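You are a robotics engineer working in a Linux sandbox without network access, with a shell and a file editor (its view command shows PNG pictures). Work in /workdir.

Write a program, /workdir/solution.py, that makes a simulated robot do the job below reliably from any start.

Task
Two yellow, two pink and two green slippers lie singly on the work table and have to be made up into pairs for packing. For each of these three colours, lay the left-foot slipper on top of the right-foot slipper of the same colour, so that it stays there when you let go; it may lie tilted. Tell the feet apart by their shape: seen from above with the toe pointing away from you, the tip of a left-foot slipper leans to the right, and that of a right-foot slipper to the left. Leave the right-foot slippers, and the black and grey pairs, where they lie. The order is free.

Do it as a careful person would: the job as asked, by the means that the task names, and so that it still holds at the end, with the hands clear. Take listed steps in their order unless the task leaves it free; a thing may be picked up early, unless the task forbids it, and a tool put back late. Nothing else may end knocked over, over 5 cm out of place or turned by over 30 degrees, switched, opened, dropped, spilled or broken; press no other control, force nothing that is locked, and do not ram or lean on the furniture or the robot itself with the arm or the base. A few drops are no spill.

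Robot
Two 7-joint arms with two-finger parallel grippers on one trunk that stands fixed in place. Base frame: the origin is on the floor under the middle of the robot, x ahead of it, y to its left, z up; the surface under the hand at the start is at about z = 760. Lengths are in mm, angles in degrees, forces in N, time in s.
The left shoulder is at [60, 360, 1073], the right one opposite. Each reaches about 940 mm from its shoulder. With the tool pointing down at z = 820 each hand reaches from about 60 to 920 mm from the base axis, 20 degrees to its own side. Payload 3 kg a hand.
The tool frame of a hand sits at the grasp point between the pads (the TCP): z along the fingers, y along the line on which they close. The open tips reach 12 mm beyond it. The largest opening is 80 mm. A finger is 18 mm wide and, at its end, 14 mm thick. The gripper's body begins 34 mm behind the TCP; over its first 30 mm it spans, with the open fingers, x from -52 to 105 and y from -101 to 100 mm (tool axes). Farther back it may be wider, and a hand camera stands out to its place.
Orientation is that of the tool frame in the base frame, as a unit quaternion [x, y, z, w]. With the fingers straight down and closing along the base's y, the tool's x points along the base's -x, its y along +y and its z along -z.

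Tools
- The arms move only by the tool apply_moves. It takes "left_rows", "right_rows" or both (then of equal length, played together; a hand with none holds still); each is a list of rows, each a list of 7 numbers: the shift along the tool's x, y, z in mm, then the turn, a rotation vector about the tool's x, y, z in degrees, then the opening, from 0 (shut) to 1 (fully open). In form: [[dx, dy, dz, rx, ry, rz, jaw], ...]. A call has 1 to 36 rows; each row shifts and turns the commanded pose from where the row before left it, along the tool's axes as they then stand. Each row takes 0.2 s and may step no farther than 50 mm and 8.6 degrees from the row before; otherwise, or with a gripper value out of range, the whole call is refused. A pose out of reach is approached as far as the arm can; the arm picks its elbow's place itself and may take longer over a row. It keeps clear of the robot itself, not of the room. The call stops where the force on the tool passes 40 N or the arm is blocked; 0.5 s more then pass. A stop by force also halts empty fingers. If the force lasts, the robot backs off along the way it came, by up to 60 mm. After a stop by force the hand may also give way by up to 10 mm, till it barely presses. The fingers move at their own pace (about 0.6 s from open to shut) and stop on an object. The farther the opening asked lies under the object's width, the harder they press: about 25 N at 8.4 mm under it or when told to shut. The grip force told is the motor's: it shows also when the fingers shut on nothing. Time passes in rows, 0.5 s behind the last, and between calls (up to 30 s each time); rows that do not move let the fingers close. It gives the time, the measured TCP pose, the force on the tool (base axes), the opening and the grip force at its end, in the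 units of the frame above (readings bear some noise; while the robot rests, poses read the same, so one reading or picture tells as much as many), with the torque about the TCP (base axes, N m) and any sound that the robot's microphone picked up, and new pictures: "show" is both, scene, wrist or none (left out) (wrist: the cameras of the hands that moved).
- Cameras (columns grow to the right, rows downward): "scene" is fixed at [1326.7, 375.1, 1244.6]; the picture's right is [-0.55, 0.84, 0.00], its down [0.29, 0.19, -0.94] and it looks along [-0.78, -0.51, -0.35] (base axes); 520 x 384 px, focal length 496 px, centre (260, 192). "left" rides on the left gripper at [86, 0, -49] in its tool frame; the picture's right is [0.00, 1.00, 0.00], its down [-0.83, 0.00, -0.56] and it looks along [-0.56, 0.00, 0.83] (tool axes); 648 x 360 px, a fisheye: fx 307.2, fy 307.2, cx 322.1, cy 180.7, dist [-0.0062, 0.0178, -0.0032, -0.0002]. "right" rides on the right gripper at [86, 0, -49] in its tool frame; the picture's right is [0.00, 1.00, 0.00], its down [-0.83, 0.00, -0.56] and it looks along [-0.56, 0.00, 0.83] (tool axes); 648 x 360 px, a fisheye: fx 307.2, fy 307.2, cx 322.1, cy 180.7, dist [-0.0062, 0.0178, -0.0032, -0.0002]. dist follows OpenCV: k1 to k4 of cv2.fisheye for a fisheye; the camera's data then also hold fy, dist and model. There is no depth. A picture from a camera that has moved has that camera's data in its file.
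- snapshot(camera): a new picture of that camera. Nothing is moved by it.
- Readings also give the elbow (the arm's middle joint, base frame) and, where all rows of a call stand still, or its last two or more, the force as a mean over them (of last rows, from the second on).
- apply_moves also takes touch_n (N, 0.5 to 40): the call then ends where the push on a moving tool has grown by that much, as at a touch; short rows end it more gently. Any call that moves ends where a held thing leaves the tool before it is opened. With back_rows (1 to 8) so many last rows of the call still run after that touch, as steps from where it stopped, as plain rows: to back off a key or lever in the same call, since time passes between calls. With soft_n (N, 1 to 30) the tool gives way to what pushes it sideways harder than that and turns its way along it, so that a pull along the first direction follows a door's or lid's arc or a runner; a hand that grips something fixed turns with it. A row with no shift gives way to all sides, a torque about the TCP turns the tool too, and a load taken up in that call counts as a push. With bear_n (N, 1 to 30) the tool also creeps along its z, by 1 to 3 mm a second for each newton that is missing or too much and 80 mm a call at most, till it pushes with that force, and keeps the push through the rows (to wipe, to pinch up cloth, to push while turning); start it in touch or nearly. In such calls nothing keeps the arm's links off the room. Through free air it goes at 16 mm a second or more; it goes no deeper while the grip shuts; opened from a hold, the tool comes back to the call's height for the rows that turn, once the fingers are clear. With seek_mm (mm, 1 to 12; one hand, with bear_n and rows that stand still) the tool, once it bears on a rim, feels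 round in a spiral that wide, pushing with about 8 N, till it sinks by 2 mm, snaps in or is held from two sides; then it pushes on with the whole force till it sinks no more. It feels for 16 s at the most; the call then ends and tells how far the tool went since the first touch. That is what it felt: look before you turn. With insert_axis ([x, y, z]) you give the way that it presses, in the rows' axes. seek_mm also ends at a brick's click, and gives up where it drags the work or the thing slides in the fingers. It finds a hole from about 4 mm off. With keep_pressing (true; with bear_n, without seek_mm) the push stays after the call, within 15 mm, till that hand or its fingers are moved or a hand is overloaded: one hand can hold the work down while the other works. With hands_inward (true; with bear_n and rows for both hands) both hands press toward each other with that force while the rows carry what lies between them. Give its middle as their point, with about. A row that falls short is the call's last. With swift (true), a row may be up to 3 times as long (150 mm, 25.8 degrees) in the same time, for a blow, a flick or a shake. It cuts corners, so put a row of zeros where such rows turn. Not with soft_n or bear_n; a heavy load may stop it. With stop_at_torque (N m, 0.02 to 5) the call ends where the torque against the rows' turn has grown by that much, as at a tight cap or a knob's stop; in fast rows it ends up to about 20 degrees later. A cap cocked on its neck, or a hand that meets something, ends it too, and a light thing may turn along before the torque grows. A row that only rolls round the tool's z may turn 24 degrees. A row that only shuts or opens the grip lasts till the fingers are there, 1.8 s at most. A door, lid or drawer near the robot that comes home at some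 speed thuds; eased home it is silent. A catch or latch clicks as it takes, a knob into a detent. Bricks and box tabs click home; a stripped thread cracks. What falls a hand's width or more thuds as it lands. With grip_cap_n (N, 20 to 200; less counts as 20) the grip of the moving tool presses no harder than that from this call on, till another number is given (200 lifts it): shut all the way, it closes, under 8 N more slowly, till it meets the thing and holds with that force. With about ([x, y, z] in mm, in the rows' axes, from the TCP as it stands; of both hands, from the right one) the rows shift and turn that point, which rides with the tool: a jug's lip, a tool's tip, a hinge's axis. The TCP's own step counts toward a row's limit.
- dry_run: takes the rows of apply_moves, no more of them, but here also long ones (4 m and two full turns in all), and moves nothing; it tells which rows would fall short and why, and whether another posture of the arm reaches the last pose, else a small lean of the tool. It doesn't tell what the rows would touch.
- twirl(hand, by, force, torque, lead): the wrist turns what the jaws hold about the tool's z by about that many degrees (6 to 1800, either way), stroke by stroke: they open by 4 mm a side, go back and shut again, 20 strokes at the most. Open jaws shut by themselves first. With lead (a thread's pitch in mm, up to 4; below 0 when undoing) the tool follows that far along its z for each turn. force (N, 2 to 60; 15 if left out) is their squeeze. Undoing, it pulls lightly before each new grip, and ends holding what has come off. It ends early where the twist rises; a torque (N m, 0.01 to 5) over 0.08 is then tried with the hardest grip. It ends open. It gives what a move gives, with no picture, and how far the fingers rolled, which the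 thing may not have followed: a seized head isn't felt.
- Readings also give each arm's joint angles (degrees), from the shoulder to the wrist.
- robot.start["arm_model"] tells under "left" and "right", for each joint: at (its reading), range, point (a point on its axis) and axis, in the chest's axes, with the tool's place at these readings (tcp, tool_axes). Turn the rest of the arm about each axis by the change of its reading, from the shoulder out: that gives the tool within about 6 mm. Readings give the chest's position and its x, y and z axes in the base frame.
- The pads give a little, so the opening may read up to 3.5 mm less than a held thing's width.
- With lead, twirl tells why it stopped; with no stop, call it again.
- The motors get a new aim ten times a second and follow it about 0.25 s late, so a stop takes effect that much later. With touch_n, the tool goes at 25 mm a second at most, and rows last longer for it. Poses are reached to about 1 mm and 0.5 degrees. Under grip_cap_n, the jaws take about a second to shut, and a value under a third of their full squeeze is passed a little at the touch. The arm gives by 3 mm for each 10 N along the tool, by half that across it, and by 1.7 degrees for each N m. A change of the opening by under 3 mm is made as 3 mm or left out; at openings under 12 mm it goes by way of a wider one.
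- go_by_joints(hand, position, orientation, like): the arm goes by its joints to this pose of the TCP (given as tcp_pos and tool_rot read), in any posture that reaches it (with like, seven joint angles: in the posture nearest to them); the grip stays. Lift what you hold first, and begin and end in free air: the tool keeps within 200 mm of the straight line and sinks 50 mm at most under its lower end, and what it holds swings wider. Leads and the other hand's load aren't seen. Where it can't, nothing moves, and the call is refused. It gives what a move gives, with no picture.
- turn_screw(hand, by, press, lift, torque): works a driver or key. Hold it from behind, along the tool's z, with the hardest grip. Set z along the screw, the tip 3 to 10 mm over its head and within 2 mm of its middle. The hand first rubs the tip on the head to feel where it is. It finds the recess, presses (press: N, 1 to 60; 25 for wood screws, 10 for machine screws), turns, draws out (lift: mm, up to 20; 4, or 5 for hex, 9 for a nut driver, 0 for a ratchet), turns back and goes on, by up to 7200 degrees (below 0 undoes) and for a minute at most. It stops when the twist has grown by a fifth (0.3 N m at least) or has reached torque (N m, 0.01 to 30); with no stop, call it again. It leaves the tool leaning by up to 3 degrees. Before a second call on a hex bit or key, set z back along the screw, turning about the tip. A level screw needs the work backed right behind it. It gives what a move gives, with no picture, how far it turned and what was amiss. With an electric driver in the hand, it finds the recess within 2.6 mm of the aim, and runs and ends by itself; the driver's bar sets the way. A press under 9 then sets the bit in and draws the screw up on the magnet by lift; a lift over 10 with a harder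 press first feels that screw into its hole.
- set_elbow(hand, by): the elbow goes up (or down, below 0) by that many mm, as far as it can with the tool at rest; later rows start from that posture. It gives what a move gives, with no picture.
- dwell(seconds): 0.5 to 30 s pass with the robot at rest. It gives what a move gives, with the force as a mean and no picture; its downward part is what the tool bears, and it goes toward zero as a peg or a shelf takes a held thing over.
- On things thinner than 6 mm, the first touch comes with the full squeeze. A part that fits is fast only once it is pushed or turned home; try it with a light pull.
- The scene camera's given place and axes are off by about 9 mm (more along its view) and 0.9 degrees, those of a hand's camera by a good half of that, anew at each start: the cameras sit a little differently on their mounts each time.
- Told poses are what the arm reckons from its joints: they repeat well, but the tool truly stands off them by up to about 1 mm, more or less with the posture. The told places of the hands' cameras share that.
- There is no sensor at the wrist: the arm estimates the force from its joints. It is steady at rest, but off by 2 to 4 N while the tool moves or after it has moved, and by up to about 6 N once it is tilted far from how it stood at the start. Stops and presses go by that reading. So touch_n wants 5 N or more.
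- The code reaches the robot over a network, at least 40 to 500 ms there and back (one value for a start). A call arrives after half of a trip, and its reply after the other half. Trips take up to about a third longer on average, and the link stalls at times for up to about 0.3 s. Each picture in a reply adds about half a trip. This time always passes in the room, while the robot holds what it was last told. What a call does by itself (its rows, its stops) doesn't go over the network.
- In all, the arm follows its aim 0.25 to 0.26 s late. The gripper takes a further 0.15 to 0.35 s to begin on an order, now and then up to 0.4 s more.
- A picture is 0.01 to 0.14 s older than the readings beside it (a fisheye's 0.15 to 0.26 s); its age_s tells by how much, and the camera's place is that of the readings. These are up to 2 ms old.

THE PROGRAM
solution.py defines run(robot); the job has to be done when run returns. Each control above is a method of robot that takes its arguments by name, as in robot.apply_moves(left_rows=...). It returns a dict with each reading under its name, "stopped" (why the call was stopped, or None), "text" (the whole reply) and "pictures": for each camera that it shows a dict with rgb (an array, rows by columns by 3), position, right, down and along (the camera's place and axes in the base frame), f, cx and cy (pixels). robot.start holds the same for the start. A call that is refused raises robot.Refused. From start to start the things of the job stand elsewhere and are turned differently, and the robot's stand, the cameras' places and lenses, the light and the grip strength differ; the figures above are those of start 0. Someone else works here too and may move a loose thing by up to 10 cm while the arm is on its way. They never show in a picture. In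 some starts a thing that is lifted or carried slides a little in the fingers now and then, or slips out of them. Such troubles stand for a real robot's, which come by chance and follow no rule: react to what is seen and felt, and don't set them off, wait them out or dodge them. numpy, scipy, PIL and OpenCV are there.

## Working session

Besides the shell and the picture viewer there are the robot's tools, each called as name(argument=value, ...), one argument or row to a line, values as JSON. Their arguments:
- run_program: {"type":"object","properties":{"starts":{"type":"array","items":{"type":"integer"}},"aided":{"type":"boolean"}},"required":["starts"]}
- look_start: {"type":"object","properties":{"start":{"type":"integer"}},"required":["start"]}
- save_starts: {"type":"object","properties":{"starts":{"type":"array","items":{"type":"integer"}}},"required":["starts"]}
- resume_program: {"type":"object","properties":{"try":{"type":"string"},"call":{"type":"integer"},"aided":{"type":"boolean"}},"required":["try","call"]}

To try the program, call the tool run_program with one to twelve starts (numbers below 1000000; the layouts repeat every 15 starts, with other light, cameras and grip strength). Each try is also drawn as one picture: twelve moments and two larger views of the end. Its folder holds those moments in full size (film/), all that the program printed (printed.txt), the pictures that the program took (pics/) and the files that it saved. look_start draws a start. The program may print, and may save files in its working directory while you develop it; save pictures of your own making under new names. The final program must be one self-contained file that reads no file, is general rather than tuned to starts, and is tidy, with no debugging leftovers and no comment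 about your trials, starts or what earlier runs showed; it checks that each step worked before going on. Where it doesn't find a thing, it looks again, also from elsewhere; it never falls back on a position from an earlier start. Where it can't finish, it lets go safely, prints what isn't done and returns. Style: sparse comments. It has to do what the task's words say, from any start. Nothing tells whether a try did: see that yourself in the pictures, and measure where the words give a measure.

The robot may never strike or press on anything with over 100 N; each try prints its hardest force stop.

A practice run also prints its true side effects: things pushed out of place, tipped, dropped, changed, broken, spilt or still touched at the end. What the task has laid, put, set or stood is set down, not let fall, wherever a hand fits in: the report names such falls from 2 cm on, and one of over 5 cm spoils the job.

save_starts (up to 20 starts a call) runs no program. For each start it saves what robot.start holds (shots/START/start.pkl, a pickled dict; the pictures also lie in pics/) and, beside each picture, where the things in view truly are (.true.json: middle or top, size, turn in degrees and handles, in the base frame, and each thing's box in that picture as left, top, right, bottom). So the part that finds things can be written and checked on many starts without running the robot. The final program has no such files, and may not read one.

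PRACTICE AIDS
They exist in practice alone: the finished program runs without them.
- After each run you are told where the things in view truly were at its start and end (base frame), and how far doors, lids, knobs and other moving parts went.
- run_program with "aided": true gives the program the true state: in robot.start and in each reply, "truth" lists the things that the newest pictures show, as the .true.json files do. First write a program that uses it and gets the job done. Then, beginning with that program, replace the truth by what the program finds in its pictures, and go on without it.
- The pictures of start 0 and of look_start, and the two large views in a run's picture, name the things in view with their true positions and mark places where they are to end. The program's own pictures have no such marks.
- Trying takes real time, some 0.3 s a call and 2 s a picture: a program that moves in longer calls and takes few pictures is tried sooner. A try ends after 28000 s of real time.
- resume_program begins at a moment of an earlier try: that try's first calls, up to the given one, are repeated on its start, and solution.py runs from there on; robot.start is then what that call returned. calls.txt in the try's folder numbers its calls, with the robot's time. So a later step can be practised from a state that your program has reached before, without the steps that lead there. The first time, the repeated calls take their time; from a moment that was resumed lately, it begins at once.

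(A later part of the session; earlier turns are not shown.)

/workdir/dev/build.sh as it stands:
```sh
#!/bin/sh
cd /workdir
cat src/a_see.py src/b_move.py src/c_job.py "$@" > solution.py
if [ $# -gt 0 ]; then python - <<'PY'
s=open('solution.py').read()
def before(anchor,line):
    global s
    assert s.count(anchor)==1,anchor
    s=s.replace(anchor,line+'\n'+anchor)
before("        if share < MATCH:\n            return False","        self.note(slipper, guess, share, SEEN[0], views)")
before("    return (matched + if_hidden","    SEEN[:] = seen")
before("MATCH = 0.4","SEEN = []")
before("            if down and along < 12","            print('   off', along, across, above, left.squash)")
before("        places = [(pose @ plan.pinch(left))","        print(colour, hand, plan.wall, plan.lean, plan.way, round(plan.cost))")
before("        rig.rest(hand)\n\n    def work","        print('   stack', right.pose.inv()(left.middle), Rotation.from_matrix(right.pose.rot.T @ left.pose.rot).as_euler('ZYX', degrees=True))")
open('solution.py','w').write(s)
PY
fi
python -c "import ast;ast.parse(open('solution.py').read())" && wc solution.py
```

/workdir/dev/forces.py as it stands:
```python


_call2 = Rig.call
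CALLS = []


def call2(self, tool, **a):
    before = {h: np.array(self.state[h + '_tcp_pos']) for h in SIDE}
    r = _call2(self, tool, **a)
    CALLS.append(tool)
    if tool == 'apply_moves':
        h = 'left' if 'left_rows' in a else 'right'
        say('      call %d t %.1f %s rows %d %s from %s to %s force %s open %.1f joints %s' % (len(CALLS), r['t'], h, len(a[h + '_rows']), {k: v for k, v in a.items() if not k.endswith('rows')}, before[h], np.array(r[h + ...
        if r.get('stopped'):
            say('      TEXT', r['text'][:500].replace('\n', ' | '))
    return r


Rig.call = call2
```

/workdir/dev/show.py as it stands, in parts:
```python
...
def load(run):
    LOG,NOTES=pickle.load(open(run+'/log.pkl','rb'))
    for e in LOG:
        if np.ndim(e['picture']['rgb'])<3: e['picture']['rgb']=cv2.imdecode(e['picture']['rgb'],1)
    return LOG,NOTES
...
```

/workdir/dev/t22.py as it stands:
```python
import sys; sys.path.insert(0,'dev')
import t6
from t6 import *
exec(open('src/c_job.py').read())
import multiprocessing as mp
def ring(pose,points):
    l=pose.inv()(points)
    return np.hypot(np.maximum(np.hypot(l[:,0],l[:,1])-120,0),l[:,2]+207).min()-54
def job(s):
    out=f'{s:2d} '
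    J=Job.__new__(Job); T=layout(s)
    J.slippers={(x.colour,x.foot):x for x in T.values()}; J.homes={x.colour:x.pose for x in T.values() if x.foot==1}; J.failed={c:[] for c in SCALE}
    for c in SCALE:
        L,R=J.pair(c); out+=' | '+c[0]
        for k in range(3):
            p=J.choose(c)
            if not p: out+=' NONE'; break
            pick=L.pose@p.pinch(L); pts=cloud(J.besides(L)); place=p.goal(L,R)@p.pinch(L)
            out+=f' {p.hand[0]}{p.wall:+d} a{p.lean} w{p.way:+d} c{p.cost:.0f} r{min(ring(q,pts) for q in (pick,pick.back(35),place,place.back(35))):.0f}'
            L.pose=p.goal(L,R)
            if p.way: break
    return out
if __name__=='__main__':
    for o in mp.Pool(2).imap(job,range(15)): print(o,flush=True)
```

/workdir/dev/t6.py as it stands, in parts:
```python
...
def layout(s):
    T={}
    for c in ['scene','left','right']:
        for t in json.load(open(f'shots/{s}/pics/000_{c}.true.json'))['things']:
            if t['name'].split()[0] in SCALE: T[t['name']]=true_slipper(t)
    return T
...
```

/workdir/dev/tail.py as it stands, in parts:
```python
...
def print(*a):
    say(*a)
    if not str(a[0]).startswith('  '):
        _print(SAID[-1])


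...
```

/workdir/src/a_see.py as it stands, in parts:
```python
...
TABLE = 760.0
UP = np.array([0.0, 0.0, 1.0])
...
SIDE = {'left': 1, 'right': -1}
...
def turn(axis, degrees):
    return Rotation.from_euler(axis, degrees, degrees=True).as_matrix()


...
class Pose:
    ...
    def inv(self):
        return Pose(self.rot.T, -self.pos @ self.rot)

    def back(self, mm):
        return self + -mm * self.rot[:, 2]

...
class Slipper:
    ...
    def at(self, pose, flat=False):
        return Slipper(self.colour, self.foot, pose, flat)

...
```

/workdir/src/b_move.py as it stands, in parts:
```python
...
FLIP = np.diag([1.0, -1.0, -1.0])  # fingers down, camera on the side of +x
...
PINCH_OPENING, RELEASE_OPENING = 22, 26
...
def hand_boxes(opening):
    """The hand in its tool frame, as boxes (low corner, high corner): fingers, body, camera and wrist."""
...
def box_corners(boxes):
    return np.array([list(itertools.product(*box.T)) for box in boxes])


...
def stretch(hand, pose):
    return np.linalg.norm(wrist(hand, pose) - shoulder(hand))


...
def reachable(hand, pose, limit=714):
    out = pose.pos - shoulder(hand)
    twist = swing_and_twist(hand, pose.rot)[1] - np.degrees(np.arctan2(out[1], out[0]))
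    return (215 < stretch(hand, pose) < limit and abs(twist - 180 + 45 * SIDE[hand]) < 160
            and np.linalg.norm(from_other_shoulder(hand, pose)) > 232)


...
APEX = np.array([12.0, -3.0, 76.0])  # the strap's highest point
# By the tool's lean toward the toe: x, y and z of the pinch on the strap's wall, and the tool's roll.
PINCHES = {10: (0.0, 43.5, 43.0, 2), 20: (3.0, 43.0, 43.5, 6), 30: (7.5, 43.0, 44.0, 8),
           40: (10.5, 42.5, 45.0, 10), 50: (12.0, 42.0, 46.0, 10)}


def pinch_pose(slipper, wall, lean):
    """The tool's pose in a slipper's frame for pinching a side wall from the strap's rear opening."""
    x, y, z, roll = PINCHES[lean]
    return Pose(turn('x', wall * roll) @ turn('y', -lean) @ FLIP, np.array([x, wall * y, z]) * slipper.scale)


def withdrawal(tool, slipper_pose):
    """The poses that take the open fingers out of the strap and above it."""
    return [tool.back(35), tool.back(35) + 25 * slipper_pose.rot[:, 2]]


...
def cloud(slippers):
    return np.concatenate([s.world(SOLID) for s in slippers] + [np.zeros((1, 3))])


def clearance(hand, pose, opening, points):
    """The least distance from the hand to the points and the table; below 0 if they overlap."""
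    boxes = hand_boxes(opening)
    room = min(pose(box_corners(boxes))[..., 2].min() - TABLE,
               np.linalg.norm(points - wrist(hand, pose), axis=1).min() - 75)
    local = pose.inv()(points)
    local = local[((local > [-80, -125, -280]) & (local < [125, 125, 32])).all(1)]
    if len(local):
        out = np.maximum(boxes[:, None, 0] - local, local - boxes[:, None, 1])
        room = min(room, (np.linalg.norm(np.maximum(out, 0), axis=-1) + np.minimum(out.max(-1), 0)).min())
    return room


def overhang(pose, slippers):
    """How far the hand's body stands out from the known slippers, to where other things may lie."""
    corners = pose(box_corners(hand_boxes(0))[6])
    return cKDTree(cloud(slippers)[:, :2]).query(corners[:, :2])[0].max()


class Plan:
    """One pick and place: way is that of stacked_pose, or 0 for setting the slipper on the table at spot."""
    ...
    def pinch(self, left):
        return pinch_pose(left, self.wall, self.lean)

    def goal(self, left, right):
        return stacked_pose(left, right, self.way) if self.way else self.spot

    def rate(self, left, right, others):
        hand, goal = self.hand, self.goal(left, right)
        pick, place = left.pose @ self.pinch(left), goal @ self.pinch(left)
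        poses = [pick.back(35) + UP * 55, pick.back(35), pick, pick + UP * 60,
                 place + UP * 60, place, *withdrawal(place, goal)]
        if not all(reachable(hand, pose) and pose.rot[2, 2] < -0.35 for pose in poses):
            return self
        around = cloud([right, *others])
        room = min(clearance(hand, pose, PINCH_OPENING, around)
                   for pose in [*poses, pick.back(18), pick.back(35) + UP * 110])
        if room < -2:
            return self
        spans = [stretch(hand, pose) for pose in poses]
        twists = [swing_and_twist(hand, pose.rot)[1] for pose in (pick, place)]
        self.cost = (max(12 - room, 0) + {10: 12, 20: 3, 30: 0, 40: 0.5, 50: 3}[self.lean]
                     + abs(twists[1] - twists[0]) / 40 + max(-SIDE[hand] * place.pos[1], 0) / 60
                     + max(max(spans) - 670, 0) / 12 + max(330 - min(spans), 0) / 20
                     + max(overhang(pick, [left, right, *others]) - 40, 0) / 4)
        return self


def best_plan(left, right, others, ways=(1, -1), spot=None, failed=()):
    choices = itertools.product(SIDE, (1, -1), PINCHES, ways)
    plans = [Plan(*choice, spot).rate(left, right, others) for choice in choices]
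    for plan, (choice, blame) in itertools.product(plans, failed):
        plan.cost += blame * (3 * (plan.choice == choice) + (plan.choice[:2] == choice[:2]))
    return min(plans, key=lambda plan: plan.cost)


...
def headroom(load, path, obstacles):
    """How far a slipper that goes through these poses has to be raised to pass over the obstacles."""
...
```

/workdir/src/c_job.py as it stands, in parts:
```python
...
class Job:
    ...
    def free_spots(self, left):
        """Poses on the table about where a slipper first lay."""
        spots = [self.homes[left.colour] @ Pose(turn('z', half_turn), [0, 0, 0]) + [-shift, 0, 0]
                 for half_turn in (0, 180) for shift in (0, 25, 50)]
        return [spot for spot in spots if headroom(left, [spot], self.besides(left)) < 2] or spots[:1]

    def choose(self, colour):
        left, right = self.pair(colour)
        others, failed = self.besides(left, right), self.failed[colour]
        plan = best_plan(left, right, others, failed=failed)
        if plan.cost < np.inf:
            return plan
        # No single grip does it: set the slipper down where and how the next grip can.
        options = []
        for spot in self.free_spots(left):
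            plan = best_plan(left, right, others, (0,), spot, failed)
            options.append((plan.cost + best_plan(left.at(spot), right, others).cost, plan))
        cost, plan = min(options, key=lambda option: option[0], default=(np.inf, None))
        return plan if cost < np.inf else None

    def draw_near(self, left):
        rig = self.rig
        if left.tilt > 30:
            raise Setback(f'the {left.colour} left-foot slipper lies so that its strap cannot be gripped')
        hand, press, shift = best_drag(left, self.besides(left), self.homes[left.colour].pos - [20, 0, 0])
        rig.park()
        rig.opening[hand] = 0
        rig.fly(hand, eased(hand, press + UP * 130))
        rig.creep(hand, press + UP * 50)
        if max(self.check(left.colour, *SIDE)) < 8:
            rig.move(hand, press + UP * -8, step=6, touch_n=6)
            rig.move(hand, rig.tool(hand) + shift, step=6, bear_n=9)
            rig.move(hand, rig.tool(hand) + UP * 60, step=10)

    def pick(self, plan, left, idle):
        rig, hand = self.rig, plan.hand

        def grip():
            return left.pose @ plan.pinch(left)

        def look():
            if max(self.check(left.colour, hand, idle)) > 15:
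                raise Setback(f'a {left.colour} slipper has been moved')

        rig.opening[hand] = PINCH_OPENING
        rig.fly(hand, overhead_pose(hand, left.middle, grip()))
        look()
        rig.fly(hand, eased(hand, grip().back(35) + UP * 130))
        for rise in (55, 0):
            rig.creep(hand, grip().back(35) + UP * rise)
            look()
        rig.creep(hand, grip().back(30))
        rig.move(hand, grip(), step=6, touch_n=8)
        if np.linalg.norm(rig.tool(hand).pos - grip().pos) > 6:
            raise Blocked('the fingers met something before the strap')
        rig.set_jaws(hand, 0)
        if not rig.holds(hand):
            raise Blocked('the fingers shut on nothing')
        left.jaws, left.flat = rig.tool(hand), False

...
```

```bash
cd /workdir && python - <<'EOF'
p='src/b_move.py'; s=open(p).read()
old=s[s.index('def clearance('):s.index('def overhang(')]
new='''def wrist_clearance(local):
    """The distance of points in the tool frame from the forearm's bulging end, on whichever side that may stand."""
    return np.hypot(np.maximum(np.hypot(local[:, 0], local[:, 1]) - 120, 0), local[:, 2] + 207).min() - 60


def clearance(pose, opening, points):
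    """The least distance from the hand and wrist to the points and the table; below 0 if they overlap."""
    boxes, local = hand_boxes(opening), pose.inv()(points)
    room = min(pose(box_corners(boxes))[..., 2].min() - TABLE, wrist_clearance(local))
    local = local[((local > [-80, -125, -280]) & (local < [125, 125, 32])).all(1)]
    if len(local):
        out = np.maximum(boxes[:, None, 0] - local, local - boxes[:, None, 1])
        room = min(room, (np.linalg.norm(np.maximum(out, 0), axis=-1) + np.minimum(out.max(-1), 0)).min())
    return room


'''
s=s.replace(old,new).replace('clearance(hand, pose,','clearance(pose,')
s=s.replace('''        room = min(clearance(pose, PINCH_OPENING, around)
                   for pose in [*poses, pick.back(18), pick.back(35) + UP * 110])''','''        room = min(clearance(pose, PINCH_OPENING, around) for pose in [*poses, pick.back(18), pick.back(35) + UP * 110])''')
open(p,'w').write(s)
EOF
grep -n "clearance(" src/*.py; awk 'length>120' src/*.py; python dev/t22.py
```

```text
src/b_move.py:248:def wrist_clearance(local):
src/b_move.py:253:def clearance(pose, opening, points):
src/b_move.py:256:    room = min(pose(box_corners(boxes))[..., 2].min() - TABLE, wrist_clearance(local))
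src/b_move.py:291:        room = min(clearance(pose, PINCH_OPENING, around) for pose in [*poses, pick.back(18), pick.back(35) + UP * 110])
src/b_move.py:350:            if all(reachable(hand, pose, 700) and clearance(pose, 0, cloud(others)) > 0
 0  | g r-1 a30 w+1 c0 r54 | y l+1 a30 w+1 c15 r84 | p r-1 a30 w+1 c12 r100
 1  | g r-1 a30 w+1 c0 r35 | y r+1 a30 w-1 c3 r62 | p r-1 a30 w+1 c1 r97
 2  | g r-1 a30 w+1 c0 r35 | y l+1 a30 w-1 c4 r80 | p r-1 a30 w+1 c3 r113
 3  | g r-1 a30 w-1 c1 r61 | y r+1 a30 w-1 c3 r89 | p l-1 a30 w+1 c11 r100
 4  | g r-1 a30 w-1 c0 r61 | y l+1 a30 w+1 c14 r84 | p r-1 a30 w+1 c1 r113
 5  | g r-1 a30 w+1 c0 r53 | y r+1 a30 w-1 c5 r90 | p r-1 a30 w+1 c0 r114
 6  | g r-1 a30 w-1 c0 r61 | y r+1 a30 w-1 c21 r84 | p l-1 a30 w+1 c4 r113
 7  | g l-1 a10 w+0 c34 r135 r+1 a40 w-1 c18 r30 | y l+1 a30 w+1 c13 r84 | p r-1 a30 w+1 c2 r113
 8  | g r-1 a30 w+1 c10 r35 | y l+1 a10 w+1 c17 r111 | p r-1 a30 w+1 c3 r113
 9  | g r-1 a30 w+1 c0 r61 | y l+1 a20 w+1 c17 r98 | p l-1 a30 w+1 c2 r113
10  | g r-1 a30 w+1 c0 r44 | y r+1 a30 w-1 c0 r98 | p r-1 a30 w+1 c0 r114
11  | g r-1 a30 w-1 c0 r61 | y l+1 a10 w+1 c18 r111 | p l-1 a30 w+1 c2 r114
12  | g r-1 a30 w+1 c0 r35 | y l+1 a30 w+1 c3 r98 | p r-1 a30 w+1 c1 r114
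13  | g r-1 a30 w+1 c0 r35 | y l+1 a30 w+1 c2 r66 | p r-1 a30 w+1 c1 r113
14  | g NONE | y l+1 a30 w+1 c15 r84 | p r-1 a30 w+1 c2 r113
```

```bash
cd /workdir && cat > dev/t23.py <<'EOF'
import sys; sys.path.insert(0,'dev')
from t6 import *
exec(open('src/c_job.py').read())
for s in (14,7):
    T=layout(s)
    for n,t in T.items(): print(n,t.pose.pos.round(),round(t.heading))
    L,R=T['green left-foot slipper'],T['green right-foot slipper']; oth=[x for x in T.values() if x is not L]; pts=cloud(oth)
    for LL in (L,L.at(L.pose@Pose(turn('z',180),[0,0,0]))):
      print('heading',round(LL.heading))
      for ch in itertools.product(SIDE,(1,-1),PINCHES,(1,-1)):
        p=Plan(*ch); pick=LL.pose@p.pinch(LL); place=p.goal(LL,R)@p.pinch(LL)
        a,b=stretch(p.hand,pick),stretch(p.hand,place)
        if max(a,b)<735: print(ch,round(a),round(b),reachable(p.hand,pick),reachable(p.hand,place),'room',[round(clearance(q,22,pts)) for q in (pick,pick.back(35),place)],'wrist',[round(wrist_clearance(q.inv()(pts))) for q in (pick,pick.back(35),place)])
EOF
python dev/t23.py
```

```text
yellow left-foot slipper [ 524. -122.  760.] 9
yellow right-foot slipper [ 496. -230.  760.] 5
pink left-foot slipper [432. 122. 760.] 6
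pink right-foot slipper [445.  -3. 760.] 6
green left-foot slipper [786.  -2. 760.] 6
green right-foot slipper [ 881. -119.  760.] -177
heading 6
('right', 1, 40, -1) 657 727 True False room [23, 37, 35] wrist [23, 37, 165]
('right', 1, 50, -1) 653 707 True True room [-9, -1, 39] wrist [-9, -1, 143]
('right', -1, 40, -1) 634 716 True False room [4, 34, 35] wrist [17, 34, 165]
('right', -1, 50, -1) 627 693 True True room [-22, -11, 38] wrist [-22, -11, 144]
heading -174
yellow left-foot slipper [483.  -5. 760.] 9
yellow right-foot slipper [ 456. -113.  760.] 5
pink left-foot slipper [390. 239. 760.] 6
pink right-foot slipper [403. 114. 760.] 6
green left-foot slipper [800. 126. 760.] -169
green right-foot slipper [848. -46. 760.] -156
heading -169
heading 11
('right', 1, 40, -1) 732 712 False True room [28, 52, 35] wrist [37, 52, 165]
('right', 1, 50, -1) 728 690 False True room [4, 12, 39] wrist [4, 12, 143]
('right', -1, 40, -1) 708 714 True False room [19, 51, 35] wrist [33, 51, 165]
('right', -1, 50, -1) 700 693 True True room [-7, 6, 38] wrist [-7, 6, 144]
```

```bash
cd /workdir && python - <<'EOF'
p='src/b_move.py'; s=open(p).read()
def rep(a,b):
    global s
    assert s.count(a)==1,a
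    s=s.replace(a,b)
rep("local[:, 2] + 207).min() - 60","local[:, 2] + 207).min() - 66")
rep("40: (10.5, 42.5, 45.0, 10), 50:","40: (10.5, 42.5, 45.0, 10), 45: (11.2, 42.2, 45.5, 10), 50:")
rep("40: 0.5, 50: 3}","40: 0.5, 45: 1.5, 50: 3}")
open(p,'w').write(s)
p='src/c_job.py'; s=open(p).read()
rep('''        spots = [self.homes[left.colour] @ Pose(turn('z', half_turn), [0, 0, 0]) + [-shift, 0, 0]
                 for half_turn in (0, 180) for shift in (0, 25, 50)]''','''        spots = [self.homes[left.colour] @ Pose(turn('z', half_turn), [0, 0, 0]) + [shift, 0, 0]
                 for half_turn in (0, 180) for shift in (0, -25, 25, -50, 50, 75)]''')
rep('''            options.append((plan.cost + best_plan(left.at(spot), right, others).cost, plan))''','''            astray = np.linalg.norm(spot.pos - self.homes[colour].pos)
            options.append((plan.cost + best_plan(left.at(spot), right, others).cost + astray / 10, plan))''')
rep("shift, step=6, bear_n=9)","shift, step=3.5, bear_n=9)")
open(p,'w').write(s)
EOF
sed -i "s/L.pose=p.goal(L,R)$/L.pose=p.goal(L,R); out+='' if p.way else str(L.pose.pos[:2].round())/" dev/t22.py; python dev/t22.py | sed -n '8p;15p'; time python dev/t11.py
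```

```text
 7  | g l-1 a10 w+0 c34 r124[800. 126.] r-1 a45 w-1 c10 r19 | y l+1 a30 w+1 c13 r84 | p r-1 a30 w+1 c2 r113
14  | g r-1 a40 w+0 c11 r23[811.  -2.] r-1 a45 w-1 c17 r11 | y l+1 a30 w+1 c15 r84 | p r-1 a30 w+1 c2 r113
 0  | g 1 0 0 0 13 0 1 T0 13 0 | y 3 4 10 4 3 7 3 8 7 8 | p 8 0 0 0 0 0 1 0 0 0
 1  | g 2 1 0 0 1 3 2 15 0 2 | y 3 3 3 3 5 3 3 3 5 3 | p 1 9 1 1 1 1 8 1 1 13
 2  | g 0 0 0 2 0 0 5 0 0 1 | y 6 4 4 12 9 6 4 10 8 6 | p 7 10 8 12 5 3 3 16 3 10
 3  | g 1 1 1 1 4 2 9 4 1 3 | y 11 3 6 3 5 3 8 5 3 3 | p 2 2 2 4 3 2 4 15 4 4
 4  | g 14 2 0 2 5 0 0 0 15 3 | y 2 6 2 2 2 6 3 3 7 2 | p 1 3 1 13 13 4 1 1 5 1
 5  | g 2 1 0 13 0 9 6 2 5 9 | y 5 7 6 5 5 7 6 5 6 5 | p 16 9 0 0 0 7 0 8 0 0
 6  | g 0 0 5 0 0 0 12 0 0 0 | y 16 14 7 6 6 14 12 16 17 8 | p 4 5 4 4 2 15 4 4 4 4
 7  | g DT10 T10 DT10 DT10 T10 T10 T10 DT10 T10 T10 | y 1 8 6 10 2 1 2 1 7 9 | p 14 1 6 1 3 10 4 1 13 5
 8  | g 1 0 0 0 0 0 0 11 0 0 | y 9 19 12 17 16 12 8 8 20 7 | p 4 3 3 6 3 8 18 9 10 3
 9  | g 0 0 6 1 0 12 13 14 1 0 | y 9 7 15 5 6 5 7 11 5 11 | p 3 3 11 3 3 3 3 15 3 2
10  | g 14 0 3 4 2 0 1 0 0 0 | y 2 2 4 2 0 2 2 2 5 2 | p 0 0 0 0 8 3 0 0 0 0
11  | g 1 0 8 0 0 7 5 0 8 13 | y 16 22 6 16 17 6 6 5 14 6 | p 16 4 4 4 3 6 14 4 4 4
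12  | g 4 2 0 11 6 10 0 2 3 0 | y 3 3 3 3 3 6 4 5 9 4 | p 1 1 1 1 1 6 4 1 3 8
13  | g T0 11 2 18 0 4 T8 T0 15 4 | y 4 14 2 4 7 5 8 3 2 10 | p 8 1 1 1 6 1 1 1 6 11
14  | g T17 T17 4 T17 5 10 T17 5 4 8 | y 3 5 4 9 3 8 6 3 3 8 | p 1 1 2 2 2 2 2 11 11 2
real	1m5.001s
user	2m0.340s
sys	0m0.090s
```

```bash
cd /workdir && cat > dev/t24.py <<'EOF'
import sys; sys.path.insert(0,'dev')
from t6 import *
exec(open('src/c_job.py').read())
T=layout(14)
L,R=T['green left-foot slipper'],T['green right-foot slipper']; oth=[x for x in T.values() if x is not L]; pts=cloud(oth)
for sh in (0,25,50,75):
    LL=L.at(L.pose+[sh,0,0]); print('shift',sh,'headroom',headroom(L,[LL.pose],oth))
    for ch in itertools.product(['right'],(1,-1),(40,45,50),(-1,)):
        p=Plan(*ch).rate(LL,R,[o for o in oth if o is not R]); pick=LL.pose@p.pinch(LL); place=p.goal(LL,R)@p.pinch(LL)
        a,b=stretch(p.hand,pick),stretch(p.hand,place)
        print(' ',ch,round(a),round(b),'cost %.0f'%p.cost,'room',[round(clearance(q,22,pts)) for q in (pick,pick.back(35),place)],'wrist',[round(wrist_clearance(q.inv()(pts))) for q in (pick,pick.back(35),place)],'overhang %.0f'%overhang(pick,[LL]+oth))
EOF
python dev/t24.py; python - <<'EOF'
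import json
for s in (14,29,44,209):
    T={}
    for c in ['scene','left','right']:
        for t in json.load(open(f'/workdir/shots/{s}/pics/000_{c}.true.json'))['things']:
            if 'slipper' in t['name'] and t['name'][0] in 'gy': T[t['name'][:8]]=(t['centre'][:2],t['yaw'])
    print(s,T)
EOF
```

```text
shift 0 headroom 0.0
  ('right', 1, 40, -1) 657 727 cost inf room [17, 31, 35] wrist [17, 31, 159] overhang 93
  ('right', 1, 45, -1) 654 716 cost inf room [1, 12, 37] wrist [1, 12, 148] overhang 94
  ('right', 1, 50, -1) 653 707 cost inf room [-15, -7, 39] wrist [-15, -7, 137] overhang 94
  ('right', -1, 40, -1) 634 716 cost inf room [4, 28, 35] wrist [11, 28, 159] overhang 16
  ('right', -1, 45, -1) 630 704 cost inf room [-8, 5, 36] wrist [-8, 5, 149] overhang 16
  ('right', -1, 50, -1) 627 693 cost inf room [-28, -17, 38] wrist [-28, -17, 138] overhang 16
shift 25 headroom 0.0
  ('right', 1, 40, -1) 678 727 cost inf room [20, 39, 35] wrist [24, 39, 159] overhang 93
  ('right', 1, 45, -1) 675 716 cost inf room [7, 19, 37] wrist [7, 19, 148] overhang 94
  ('right', 1, 50, -1) 675 707 cost inf room [-10, 1, 39] wrist [-10, 1, 137] overhang 94
  ('right', -1, 40, -1) 656 716 cost inf room [2, 23, 35] wrist [19, 36, 159] overhang 16
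  ('right', -1, 45, -1) 652 704 cost 17 room [-1, 14, 36] wrist [-1, 14, 149] overhang 16
  ('right', -1, 50, -1) 649 693 cost inf room [-21, -9, 38] wrist [-21, -9, 138] overhang 16
shift 50 headroom 0.0
  ('right', 1, 40, -1) 699 727 cost inf room [14, 33, 35] wrist [30, 46, 159] overhang 93
  ('right', 1, 45, -1) 697 716 cost inf room [13, 26, 37] wrist [13, 26, 148] overhang 94
  ('right', 1, 50, -1) 696 707 cost inf room [-3, 7, 39] wrist [-3, 7, 137] overhang 94
  ('right', -1, 40, -1) 678 716 cost inf room [0, 17, 35] wrist [25, 44, 159] overhang 16
  ('right', -1, 45, -1) 674 704 cost 17 room [0, 16, 36] wrist [5, 22, 149] overhang 16
  ('right', -1, 50, -1) 671 693 cost inf room [-15, -1, 38] wrist [-15, -1, 138] overhang 16
shift 75 headroom 0.0
  ('right', 1, 40, -1) 721 727 cost inf room [11, 26, 35] wrist [41, 52, 159] overhang 93
  ('right', 1, 45, -1) 718 716 cost inf room [10, 23, 37] wrist [24, 32, 148] overhang 94
  ('right', 1, 50, -1) 717 707 cost inf room [8, 13, 39] wrist [8, 13, 137] overhang 94
  ('right', -1, 40, -1) 701 716 cost inf room [-2, 11, 35] wrist [34, 51, 159] overhang 16
  ('right', -1, 45, -1) 696 704 cost 18 room [-2, 10, 36] wrist [14, 28, 149] overhang 16
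  ('right', -1, 50, -1) 693 693 cost inf room [-4, 6, 38] wrist [-4, 6, 138] overhang 16
14 {'yellow l': ([524.0, -122.0], -81.0), 'yellow r': ([496.0, -230.0], -85.0), 'green le': ([786.0, -2.0], -84.0), 'green ri': ([881.0, -119.0], 93.0)}
29 {'yellow l': ([524.0, -122.0], -81.0), 'yellow r': ([496.0, -230.0], -85.0), 'green le': ([786.0, -2.0], -84.0), 'green ri': ([881.0, -119.0], 93.0)}
44 {'yellow l': ([524.0, -122.0], -81.0), 'yellow r': ([496.0, -230.0], -85.0), 'green le': ([786.0, -2.0], -84.0), 'green ri': ([881.0, -119.0], 93.0)}
209 {'yellow l': ([524.0, -122.0], -81.0), 'yellow r': ([496.0, -230.0], -85.0), 'green le': ([786.0, -2.0], -84.0), 'green ri': ([881.0, -119.0], 93.0)}
```

```bash
cd /workdir && python - <<'EOF'
p='src/b_move.py'; s=open(p).read()
def rep(a,b):
    global s
    assert s.count(a)==1,a
    s=s.replace(a,b)
old=s[s.index('def wrist_clearance('):s.index('def overhang(')]
rep(old,'''def wrist_clearance(pose, points):
    """The least distance from the forearm's bulging end to the points, on whichever side of the hand it stands."""
    x, y, z = pose.back(207).inv()(points).T
    return np.hypot(np.maximum(np.hypot(x, y) - 120, 0), z).min() - 58


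def clearance(pose, opening, points):
    """The least distance from the hand and wrist to the points and the table; below 0 if they overlap."""
    boxes = hand_boxes(opening)
    room = min(pose(box_corners(boxes))[..., 2].min() - TABLE, wrist_clearance(pose, points))
    local = pose.inv()(points)
    local = local[((local > [-80, -125, -280]) & (local < [125, 125, 32])).all(1)]
    if len(local):
        out = np.maximum(boxes[:, None, 0] - local, local - boxes[:, None, 1])
        room = min(room, (np.linalg.norm(np.maximum(out, 0), axis=-1) + np.minimum(out.max(-1), 0)).min())
    return room


''')
old=s[s.index("# By the tool's lean"):s.index('def withdrawal(')]
rep(old,'''# By the tool's lean toward the toe: x, y and z of the pinch on the strap's wall, and the tool's roll.
PINCHES = {10: (0.0, 43.5, 43.0, 2), 20: (3.0, 43.0, 43.5, 6), 30: (7.5, 43.0, 44.0, 8),
           40: (10.5, 42.5, 45.0, 10), 50: (12.0, 42.0, 46.0, 10)}
LEAN_COSTS = {10: 12, 20: 3, 30: 0, 40: 0.5, 43: 1, 46: 2, 50: 3}


def pinch_pose(slipper, wall, lean):
    """The tool's pose in a slipper's frame for pinching a side wall from the strap's rear opening."""
    x, y, z, roll = (np.interp(lean, list(PINCHES), column) for column in zip(*PINCHES.values()))
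    return Pose(turn('x', wall * roll) @ turn('y', -lean) @ FLIP, np.array([x, wall * y, z]) * slipper.scale)


''')
rep('''        room = min(clearance(pose, PINCH_OPENING, around) for pose in [*poses, pick.back(18), pick.back(35) + UP * 110])''','''        room = min(clearance(pose, PINCH_OPENING, around)
                   for pose in [*poses, pick.back(18), pick.back(35) + UP * 110])''')
rep('''        spans = [stretch(hand, pose) for pose in poses]
''','''        wrist_room = min(wrist_clearance(pose, around) for pose in poses)
        spans = [stretch(hand, pose) for pose in poses]
''')
rep("{10: 12, 20: 3, 30: 0, 40: 0.5, 45: 1.5, 50: 3}[self.lean]","max(25 - wrist_room, 0) / 2 + LEAN_COSTS[self.lean]")
rep("(1, -1), PINCHES, ways)","(1, -1), LEAN_COSTS, ways)")
open(p,'w').write(s)
p='src/c_job.py'; s=open(p).read()
rep("(0, -25, 25, -50, 50, 75)","(0, -25, 25, -50, 50)")
rep("'the fingers met something before the strap'","'the hand was stopped before it reached the strap'")
open(p,'w').write(s)
EOF
python dev/t22.py; time python dev/t11.py
```

```text
 0  | g r-1 a30 w+1 c0 r54 | y l+1 a30 w+1 c15 r84 | p r-1 a30 w+1 c12 r100
 1  | g r-1 a30 w+1 c0 r35 | y r+1 a30 w-1 c3 r62 | p r-1 a30 w+1 c1 r97
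 2  | g r-1 a30 w+1 c0 r35 | y l+1 a30 w-1 c4 r80 | p r-1 a30 w+1 c3 r113
 3  | g r-1 a30 w-1 c1 r61 | y r+1 a30 w-1 c3 r89 | p l-1 a30 w+1 c11 r100
 4  | g r-1 a30 w-1 c0 r61 | y l+1 a30 w+1 c14 r84 | p r-1 a30 w+1 c1 r113
 5  | g r-1 a30 w+1 c0 r53 | y r+1 a30 w-1 c5 r90 | p r-1 a30 w+1 c0 r114
 6  | g r-1 a30 w-1 c0 r61 | y r+1 a30 w-1 c21 r84 | p l-1 a30 w+1 c4 r113
 7  | g l-1 a10 w+0 c34 r124[800. 126.] r-1 a43 w-1 c6 r27 | y l+1 a30 w+1 c13 r84 | p r-1 a30 w+1 c2 r113
 8  | g r-1 a30 w+1 c10 r35 | y l+1 a10 w+1 c17 r111 | p r-1 a30 w+1 c3 r113
 9  | g r-1 a30 w+1 c0 r61 | y l+1 a20 w+1 c17 r98 | p l-1 a30 w+1 c2 r113
10  | g r-1 a30 w+1 c0 r44 | y r+1 a30 w-1 c0 r98 | p r-1 a30 w+1 c0 r114
11  | g r-1 a30 w-1 c0 r61 | y l+1 a10 w+1 c18 r111 | p l-1 a30 w+1 c2 r114
12  | g r-1 a30 w+1 c0 r35 | y l+1 a30 w+1 c3 r98 | p r-1 a30 w+1 c1 r114
13  | g r-1 a30 w+1 c0 r35 | y l+1 a30 w+1 c2 r66 | p r-1 a30 w+1 c1 r113
14  | g r-1 a43 w-1 c20 r11 | y l+1 a30 w+1 c15 r84 | p r-1 a30 w+1 c2 r113
 0  | g 1 0 0 0 13 0 1 T0 12 0 | y 3 4 10 4 3 7 3 8 7 8 | p 8 0 0 0 0 0 1 0 0 0
 1  | g 2 1 0 0 1 3 2 15 0 2 | y 3 3 3 3 5 3 3 3 5 3 | p 1 9 1 1 1 1 8 1 1 13
 2  | g 0 0 0 2 0 0 5 0 0 1 | y 6 4 4 12 9 6 4 10 8 6 | p 7 10 8 12 5 3 3 16 3 10
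 3  | g 1 1 1 1 4 2 9 4 1 3 | y 11 3 6 3 5 3 8 5 3 3 | p 2 2 2 4 3 2 4 15 4 4
 4  | g 14 2 0 2 5 0 0 0 15 3 | y 2 6 2 2 2 6 3 3 7 2 | p 1 3 1 13 13 4 1 1 5 1
 5  | g 2 1 0 12 0 9 6 2 5 9 | y 5 7 6 5 5 7 6 5 6 5 | p 16 9 0 0 0 7 0 8 0 0
 6  | g 0 0 5 0 0 0 12 0 0 0 | y 16 14 7 6 7 14 12 16 17 8 | p 4 5 4 4 2 15 4 4 4 4
 7  | g DT6 T6 DT6 DT6 T6 T6 T6 DT6 T6 T6 | y 1 8 6 10 2 1 2 1 7 9 | p 14 1 6 1 3 10 4 1 13 5
 8  | g 1 0 0 0 0 0 0 11 0 0 | y 9 19 12 17 16 12 8 8 20 7 | p 4 3 3 6 3 8 18 9 10 3
 9  | g 0 0 6 1 0 12 13 14 1 0 | y 9 7 15 5 6 5 7 11 5 11 | p 3 3 11 3 3 3 3 15 3 2
10  | g 14 0 3 4 2 0 1 0 0 0 | y 2 2 4 2 0 2 2 2 5 2 | p 0 0 0 0 8 3 0 0 0 0
11  | g 1 0 8 0 0 7 5 0 8 13 | y 16 22 6 16 17 6 6 5 14 6 | p 16 4 4 4 3 6 14 4 4 4
12  | g 4 2 0 11 6 10 0 2 3 0 | y 3 3 3 3 3 6 4 5 9 4 | p 1 1 1 1 1 6 4 1 3 8
13  | g T0 11 2 18 0 4 T0 T0 15 4 | y 4 14 2 4 7 5 8 3 2 10 | p 8 1 1 1 6 1 1 1 6 11
14  | g 29 22 4 31 4 6 T18 4 4 6 | y 3 5 4 9 3 8 6 3 3 8 | p 1 1 2 2 2 2 2 11 11 2
real	1m21.935s
user	2m37.808s
sys	0m0.068s
```

```bash
cd /workdir && dev/build.sh dev/tail.py dev/forces.py
```

```text
 1231  6615 55109 solution.py
```

run_program(
  starts=[404,412,419,427,434,442],
)

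```text
start 404: the program ran to its end; ended at 290 s after 170 calls; force stops 0; side effects: none; picture: runs/047_start404/film.png
truly, at the start (base frame, mm): yellow left-foot slipper middle [524.0, -122.0, 798.0], turned -81.0 degrees; yellow right-foot slipper middle [496.0, -230.0, 798.0], turned -85.0 degrees; pink left-foot slipper middle [432.0, 122.0, 796.0], turned -84.0 degrees; pink right-foot slipper middle [445.0, -3.0, 796.0], turned -84.0 degrees; green left-foot slipper middle [786.0, -2.0, 800.0], turned -84.0 degrees; green right-foot slipper middle [881.0, -119.0, 800.0], turned 93.0 degrees; loop tie middle [544.0, -426.0, 782.0]; loop tie middle [544.0, -427.0, 783.0]; loop tie middle [545.0, -419.0, 778.0]; loop tie middle [541.0, -415.0, 776.0]; loop tie middle [540.0, -432.0, 783.0]; loop tie middle [539.0, -437.0, 783.0]; loop tie middle [539.0, -439.0, 783.0]; loop tie middle [539.0, -443.0, 782.0]; loop tie middle [536.0, -447.0, 782.0]; clear plastic bag middle [554.0, -449.0, 777.0]
truly, at the end (base frame, mm): yellow left-foot slipper middle [473.0, -227.0, 863.0], turned -87.0 degrees; yellow right-foot slipper middle [498.0, -232.0, 798.0], turned -85.0 degrees; pink left-foot slipper middle [425.0, -3.0, 858.0], turned -85.0 degrees; pink right-foot slipper middle [445.0, -3.0, 796.0], turned -84.0 degrees; green left-foot slipper middle [892.0, -121.0, 873.0], turned -88.0 degrees; green right-foot slipper middle [880.0, -119.0, 800.0], turned 93.0 degrees; loop tie middle [540.0, -432.0, 783.0]; loop tie middle [539.0, -437.0, 783.0]; loop tie middle [544.0, -427.0, 783.0]; loop tie middle [544.0, -426.0, 782.0]; loop tie middle [539.0, -439.0, 783.0]; loop tie middle [539.0, -443.0, 782.0]; loop tie middle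 [536.0, -447.0, 782.0]; loop tie middle [545.0, -419.0, 778.0]; loop tie middle [541.0, -415.0, 776.0]; clear plastic bag middle [554.0, -449.0, 777.0]
truly, parts that move: spray bottle trigger turns from 0 (shut) to 20 (open) degrees: -0 at the start, -0 to -0 on the way, -0 at the end
green right -1 43 -1 21
yellow left 1 30 1 15
pink right -1 30 1 2
green pair: done
yellow pair: done
pink pair: done

start 412: the program ran to its end; ended at 351 s after 220 calls; force stops 0; side effects: none; picture: runs/047_start412/film.png
truly, at the start (base frame, mm): yellow left-foot slipper middle [483.0, -5.0, 798.0], turned -81.0 degrees; yellow right-foot slipper middle [456.0, -113.0, 798.0], turned -85.0 degrees; pink left-foot slipper middle [390.0, 239.0, 796.0], turned -84.0 degrees; pink right-foot slipper middle [403.0, 114.0, 796.0], turned -84.0 degrees; green left-foot slipper middle [800.0, 126.0, 800.0], turned 101.0 degrees; green right-foot slipper middle [848.0, -46.0, 801.0], turned 114.0 degrees; loop tie middle [504.0, -309.0, 782.0]; loop tie middle [504.0, -310.0, 783.0]; loop tie middle [501.0, -298.0, 776.0]; loop tie middle [505.0, -302.0, 778.0]; loop tie middle [500.0, -315.0, 783.0]; loop tie middle [499.0, -319.0, 783.0]; loop tie middle [500.0, -321.0, 783.0]; loop tie middle [500.0, -326.0, 782.0]; loop tie middle [497.0, -330.0, 782.0]; tie bundle middle [496.0, -317.0, 772.0]
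truly, at the end (base frame, mm): yellow left-foot slipper middle [436.0, -109.0, 864.0], turned -85.0 degrees; yellow right-foot slipper middle [457.0, -114.0, 798.0], turned -85.0 degrees; pink left-foot slipper middle [382.0, 116.0, 858.0], turned -86.0 degrees; pink right-foot slipper middle [403.0, 114.0, 796.0], turned -84.0 degrees; green left-foot slipper middle [858.0, -42.0, 873.0], turned -68.0 degrees; green right-foot slipper middle [847.0, -46.0, 800.0], turned 114.0 degrees; loop tie middle [497.0, -330.0, 782.0]; black left-foot slipper middle [587.0, 450.0, 832.0], turned 12.0 degrees; loop tie middle [500.0, -326.0, 782.0]; loop tie middle [500.0, -321.0, 783.0]; loop tie middle [499.0, -319.0, 783.0]; loop tie middle [500.0, -315.0, 783.0]; loop tie middle [504.0, -310.0, 783.0]; loop tie middle [504.0, -309.0, 782.0]; clear plastic bag middle [514.0, -331.0, 777.0]; loop tie middle [505.0, -302.0, 778.0]
truly, parts that move: spray bottle trigger turns from 0 (shut) to 20 (open) degrees: -0 at the start, -0 to -0 on the way, -0 at the end
green left -1 10 0 35
green right -1 40 -1 4
yellow left 1 30 1 12
pink right -1 30 1 1
green pair: done
yellow pair: done
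pink pair: done

start 419: the program ran to its end; ended at 326 s after 201 calls; force stops 1, the hardest at 40 N; side effects: none; picture: runs/047_start419/film.png
truly, at the start (base frame, mm): yellow left-foot slipper middle [524.0, -122.0, 798.0], turned -81.0 degrees; yellow right-foot slipper middle [496.0, -230.0, 798.0], turned -85.0 degrees; pink left-foot slipper middle [432.0, 122.0, 796.0], turned -84.0 degrees; pink right-foot slipper middle [445.0, -3.0, 796.0], turned -84.0 degrees; green left-foot slipper middle [786.0, -2.0, 800.0], turned -84.0 degrees; green right-foot slipper middle [881.0, -119.0, 800.0], turned 93.0 degrees; loop tie middle [544.0, -426.0, 782.0]; loop tie middle [544.0, -427.0, 783.0]; loop tie middle [545.0, -419.0, 778.0]; loop tie middle [541.0, -415.0, 776.0]; loop tie middle [540.0, -432.0, 783.0]; loop tie middle [539.0, -437.0, 783.0]; loop tie middle [539.0, -439.0, 783.0]; loop tie middle [539.0, -443.0, 782.0]; loop tie middle [536.0, -447.0, 782.0]; clear plastic bag middle [554.0, -449.0, 777.0]
truly, at the end (base frame, mm): yellow left-foot slipper middle [474.0, -225.0, 864.0], turned -86.0 degrees; yellow right-foot slipper middle [497.0, -230.0, 798.0], turned -85.0 degrees; pink left-foot slipper middle [424.0, -3.0, 858.0], turned -85.0 degrees; pink right-foot slipper middle [446.0, -2.0, 796.0], turned -84.0 degrees; green left-foot slipper middle [892.0, -120.0, 873.0], turned -87.0 degrees; green right-foot slipper middle [881.0, -119.0, 800.0], turned 93.0 degrees; loop tie middle [540.0, -432.0, 783.0]; loop tie middle [539.0, -437.0, 783.0]; loop tie middle [544.0, -427.0, 783.0]; loop tie middle [544.0, -426.0, 782.0]; loop tie middle [539.0, -439.0, 783.0]; loop tie middle [539.0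, -443.0, 782.0]; loop tie middle [536.0, -447.0, 782.0]; loop tie middle [545.0, -419.0, 778.0]; loop tie middle [541.0, -415.0, 776.0]; clear plastic bag middle [554.0, -449.0, 777.0]
truly, parts that move: spray bottle trigger turns from 0 (shut) to 20 (open) degrees: -0 at the start, -0 to -0 on the way, -0 at the end
green right -1 43 -1 21
a green slipper has been moved
green right -1 43 -1 35
yellow left 1 30 1 15
pink right -1 30 1 2
green pair: done
yellow pair: done
pink pair: done

start 427: the program ran to its end; ended at 416 s after 215 calls; force stops 0; side effects: none; picture: runs/047_start427/film.png
truly, at the start (base frame, mm): yellow left-foot slipper middle [483.0, -5.0, 798.0], turned -81.0 degrees; yellow right-foot slipper middle [456.0, -113.0, 798.0], turned -85.0 degrees; pink left-foot slipper middle [390.0, 239.0, 796.0], turned -84.0 degrees; pink right-foot slipper middle [403.0, 114.0, 796.0], turned -84.0 degrees; green left-foot slipper middle [800.0, 126.0, 800.0], turned 101.0 degrees; green right-foot slipper middle [848.0, -46.0, 801.0], turned 114.0 degrees; black right-foot slipper middle [610.0, 340.0, 801.0], turned -168.0 degrees; black left-foot slipper middle [587.0, 450.0, 832.0], turned 12.0 degrees; grey right-foot slipper middle [753.0, 338.0, 800.0], turned -177.0 degrees; grey left-foot slipper middle [748.0, 445.0, 829.0], turned 3.0 degrees; loop tie middle [501.0, -298.0, 776.0]; loop tie middle [504.0, -309.0, 782.0]; loop tie middle [505.0, -302.0, 778.0]; loop tie middle [504.0, -310.0, 783.0]; loop tie middle [500.0, -315.0, 783.0]; loop tie middle [499.0, -319.0, 783.0]
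truly, at the end (base frame, mm): yellow left-foot slipper middle [433.0, -111.0, 863.0], turned -86.0 degrees; yellow right-foot slipper middle [458.0, -114.0, 798.0], turned -85.0 degrees; pink left-foot slipper middle [383.0, 116.0, 858.0], turned -85.0 degrees; pink right-foot slipper middle [403.0, 114.0, 796.0], turned -84.0 degrees; green left-foot slipper middle [857.0, -43.0, 873.0], turned -66.0 degrees; green right-foot slipper middle [847.0, -47.0, 800.0], turned 115.0 degrees; black left-foot slipper middle [587.0, 450.0, 832.0], turned 12.0 degrees; loop tie middle [497.0, -330.0, 782.0]; loop tie middle [500.0, -326.0, 782.0]; loop tie middle [500.0, -321.0, 783.0]; loop tie middle [499.0, -319.0, 783.0]; loop tie middle [500.0, -315.0, 783.0]; loop tie middle [504.0, -310.0, 783.0]; loop tie middle [504.0, -309.0, 782.0]; clear plastic bag middle [514.0, -331.0, 777.0]; loop tie middle [505.0, -302.0, 778.0]
truly, parts that move: spray bottle trigger turns from 0 (shut) to 20 (open) degrees: -0 at the start, -0 to -0 on the way, -0 at the end
green left -1 10 0 35
green right -1 43 -1 5
yellow left 1 30 1 12
pink right -1 30 1 1
green pair: done
yellow pair: done
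pink pair: done

start 434: the program ran to its end; ended at 263 s after 175 calls; force stops 0; side effects: none; picture: runs/047_start434/film.png
truly, at the start (base frame, mm): yellow left-foot slipper middle [524.0, -122.0, 798.0], turned -81.0 degrees; yellow right-foot slipper middle [496.0, -230.0, 798.0], turned -85.0 degrees; pink left-foot slipper middle [432.0, 122.0, 796.0], turned -84.0 degrees; pink right-foot slipper middle [445.0, -3.0, 796.0], turned -84.0 degrees; green left-foot slipper middle [786.0, -2.0, 800.0], turned -84.0 degrees; green right-foot slipper middle [881.0, -119.0, 800.0], turned 93.0 degrees; black left-foot slipper middle [630.0, 333.0, 832.0], turned 12.0 degrees; black right-foot slipper middle [653.0, 223.0, 801.0], turned -168.0 degrees; loop tie middle [544.0, -426.0, 782.0]; loop tie middle [544.0, -427.0, 783.0]; loop tie middle [541.0, -415.0, 776.0]; loop tie middle [545.0, -419.0, 778.0]; loop tie middle [540.0, -432.0, 783.0]; loop tie middle [539.0, -437.0, 783.0]; hang tag middle [347.0, 250.0, 773.0], turned -119.0 degrees; loop tie middle [539.0, -439.0, 783.0]
truly, at the end (base frame, mm): yellow left-foot slipper middle [475.0, -224.0, 864.0], turned -85.0 degrees; yellow right-foot slipper middle [497.0, -230.0, 798.0], turned -85.0 degrees; pink left-foot slipper middle [425.0, -4.0, 858.0], turned -85.0 degrees; pink right-foot slipper middle [445.0, -3.0, 796.0], turned -84.0 degrees; green left-foot slipper middle [892.0, -121.0, 872.0], turned -88.0 degrees; green right-foot slipper middle [878.0, -119.0, 800.0], turned 94.0 degrees; loop tie middle [540.0, -432.0, 783.0]; loop tie middle [539.0, -437.0, 783.0]; loop tie middle [544.0, -427.0, 783.0]; loop tie middle [539.0, -439.0, 783.0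]; loop tie middle [544.0, -426.0, 782.0]; loop tie middle [539.0, -443.0, 782.0]; loop tie middle [536.0, -447.0, 782.0]; loop tie middle [545.0, -419.0, 778.0]; loop tie middle [541.0, -415.0, 776.0]; clear plastic bag middle [554.0, -449.0, 777.0]
truly, parts that move: spray bottle trigger turns from 0 (shut) to 20 (open) degrees: -0 at the start, -0 to -0 on the way, -0 at the end
green right -1 43 -1 21
yellow left 1 30 1 15
pink right -1 30 1 2
green pair: done
yellow pair: done
pink pair: done

start 442: the program ran to its end; ended at 309 s after 215 calls; force stops 0; side effects: none; picture: runs/047_start442/film.png
truly, at the start (base frame, mm): yellow left-foot slipper middle [483.0, -5.0, 798.0], turned -81.0 degrees; yellow right-foot slipper middle [456.0, -113.0, 798.0], turned -85.0 degrees; pink left-foot slipper middle [390.0, 239.0, 796.0], turned -84.0 degrees; pink right-foot slipper middle [403.0, 114.0, 796.0], turned -84.0 degrees; green left-foot slipper middle [800.0, 126.0, 800.0], turned 101.0 degrees; green right-foot slipper middle [848.0, -46.0, 801.0], turned 114.0 degrees; loop tie middle [504.0, -309.0, 782.0]; loop tie middle [504.0, -310.0, 783.0]; loop tie middle [505.0, -302.0, 778.0]; loop tie middle [501.0, -298.0, 776.0]; loop tie middle [500.0, -315.0, 783.0]; hang tag middle [304.0, 366.0, 773.0], turned -119.0 degrees; loop tie middle [499.0, -319.0, 783.0]; loop tie middle [500.0, -321.0, 783.0]; hang tag middle [304.0, 375.0, 772.0], turned 71.0 degrees; hang tag middle [288.0, 352.0, 774.0], turned 2.0 degrees
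truly, at the end (base frame, mm): yellow left-foot slipper middle [433.0, -111.0, 864.0], turned -84.0 degrees; yellow right-foot slipper middle [456.0, -113.0, 798.0], turned -85.0 degrees; pink left-foot slipper middle [381.0, 120.0, 857.0], turned -84.0 degrees; pink right-foot slipper middle [405.0, 117.0, 796.0], turned -83.0 degrees; green left-foot slipper middle [858.0, -41.0, 873.0], turned -66.0 degrees; green right-foot slipper middle [848.0, -46.0, 800.0], turned 115.0 degrees; loop tie middle [497.0, -330.0, 782.0]; loop tie middle [500.0, -326.0, 782.0]; loop tie middle [500.0, -321.0, 783.0]; loop tie middle [499.0, -319.0, 783.0]; black left-foot slipper middle [587.0, 450.0, 832.0], turned 12.0 degrees; loop tie middle [500.0, -315.0, 783.0]; loop tie middle [504.0, -310.0, 783.0]; loop tie middle [504.0, -309.0, 782.0]; clear plastic bag middle [514.0, -331.0, 777.0]; loop tie middle [505.0, -302.0, 778.0]
green left -1 10 0 35
green right -1 43 -1 5
yellow left 1 30 1 12
pink right -1 30 1 1
green pair: done
yellow pair: done
pink pair: done
```

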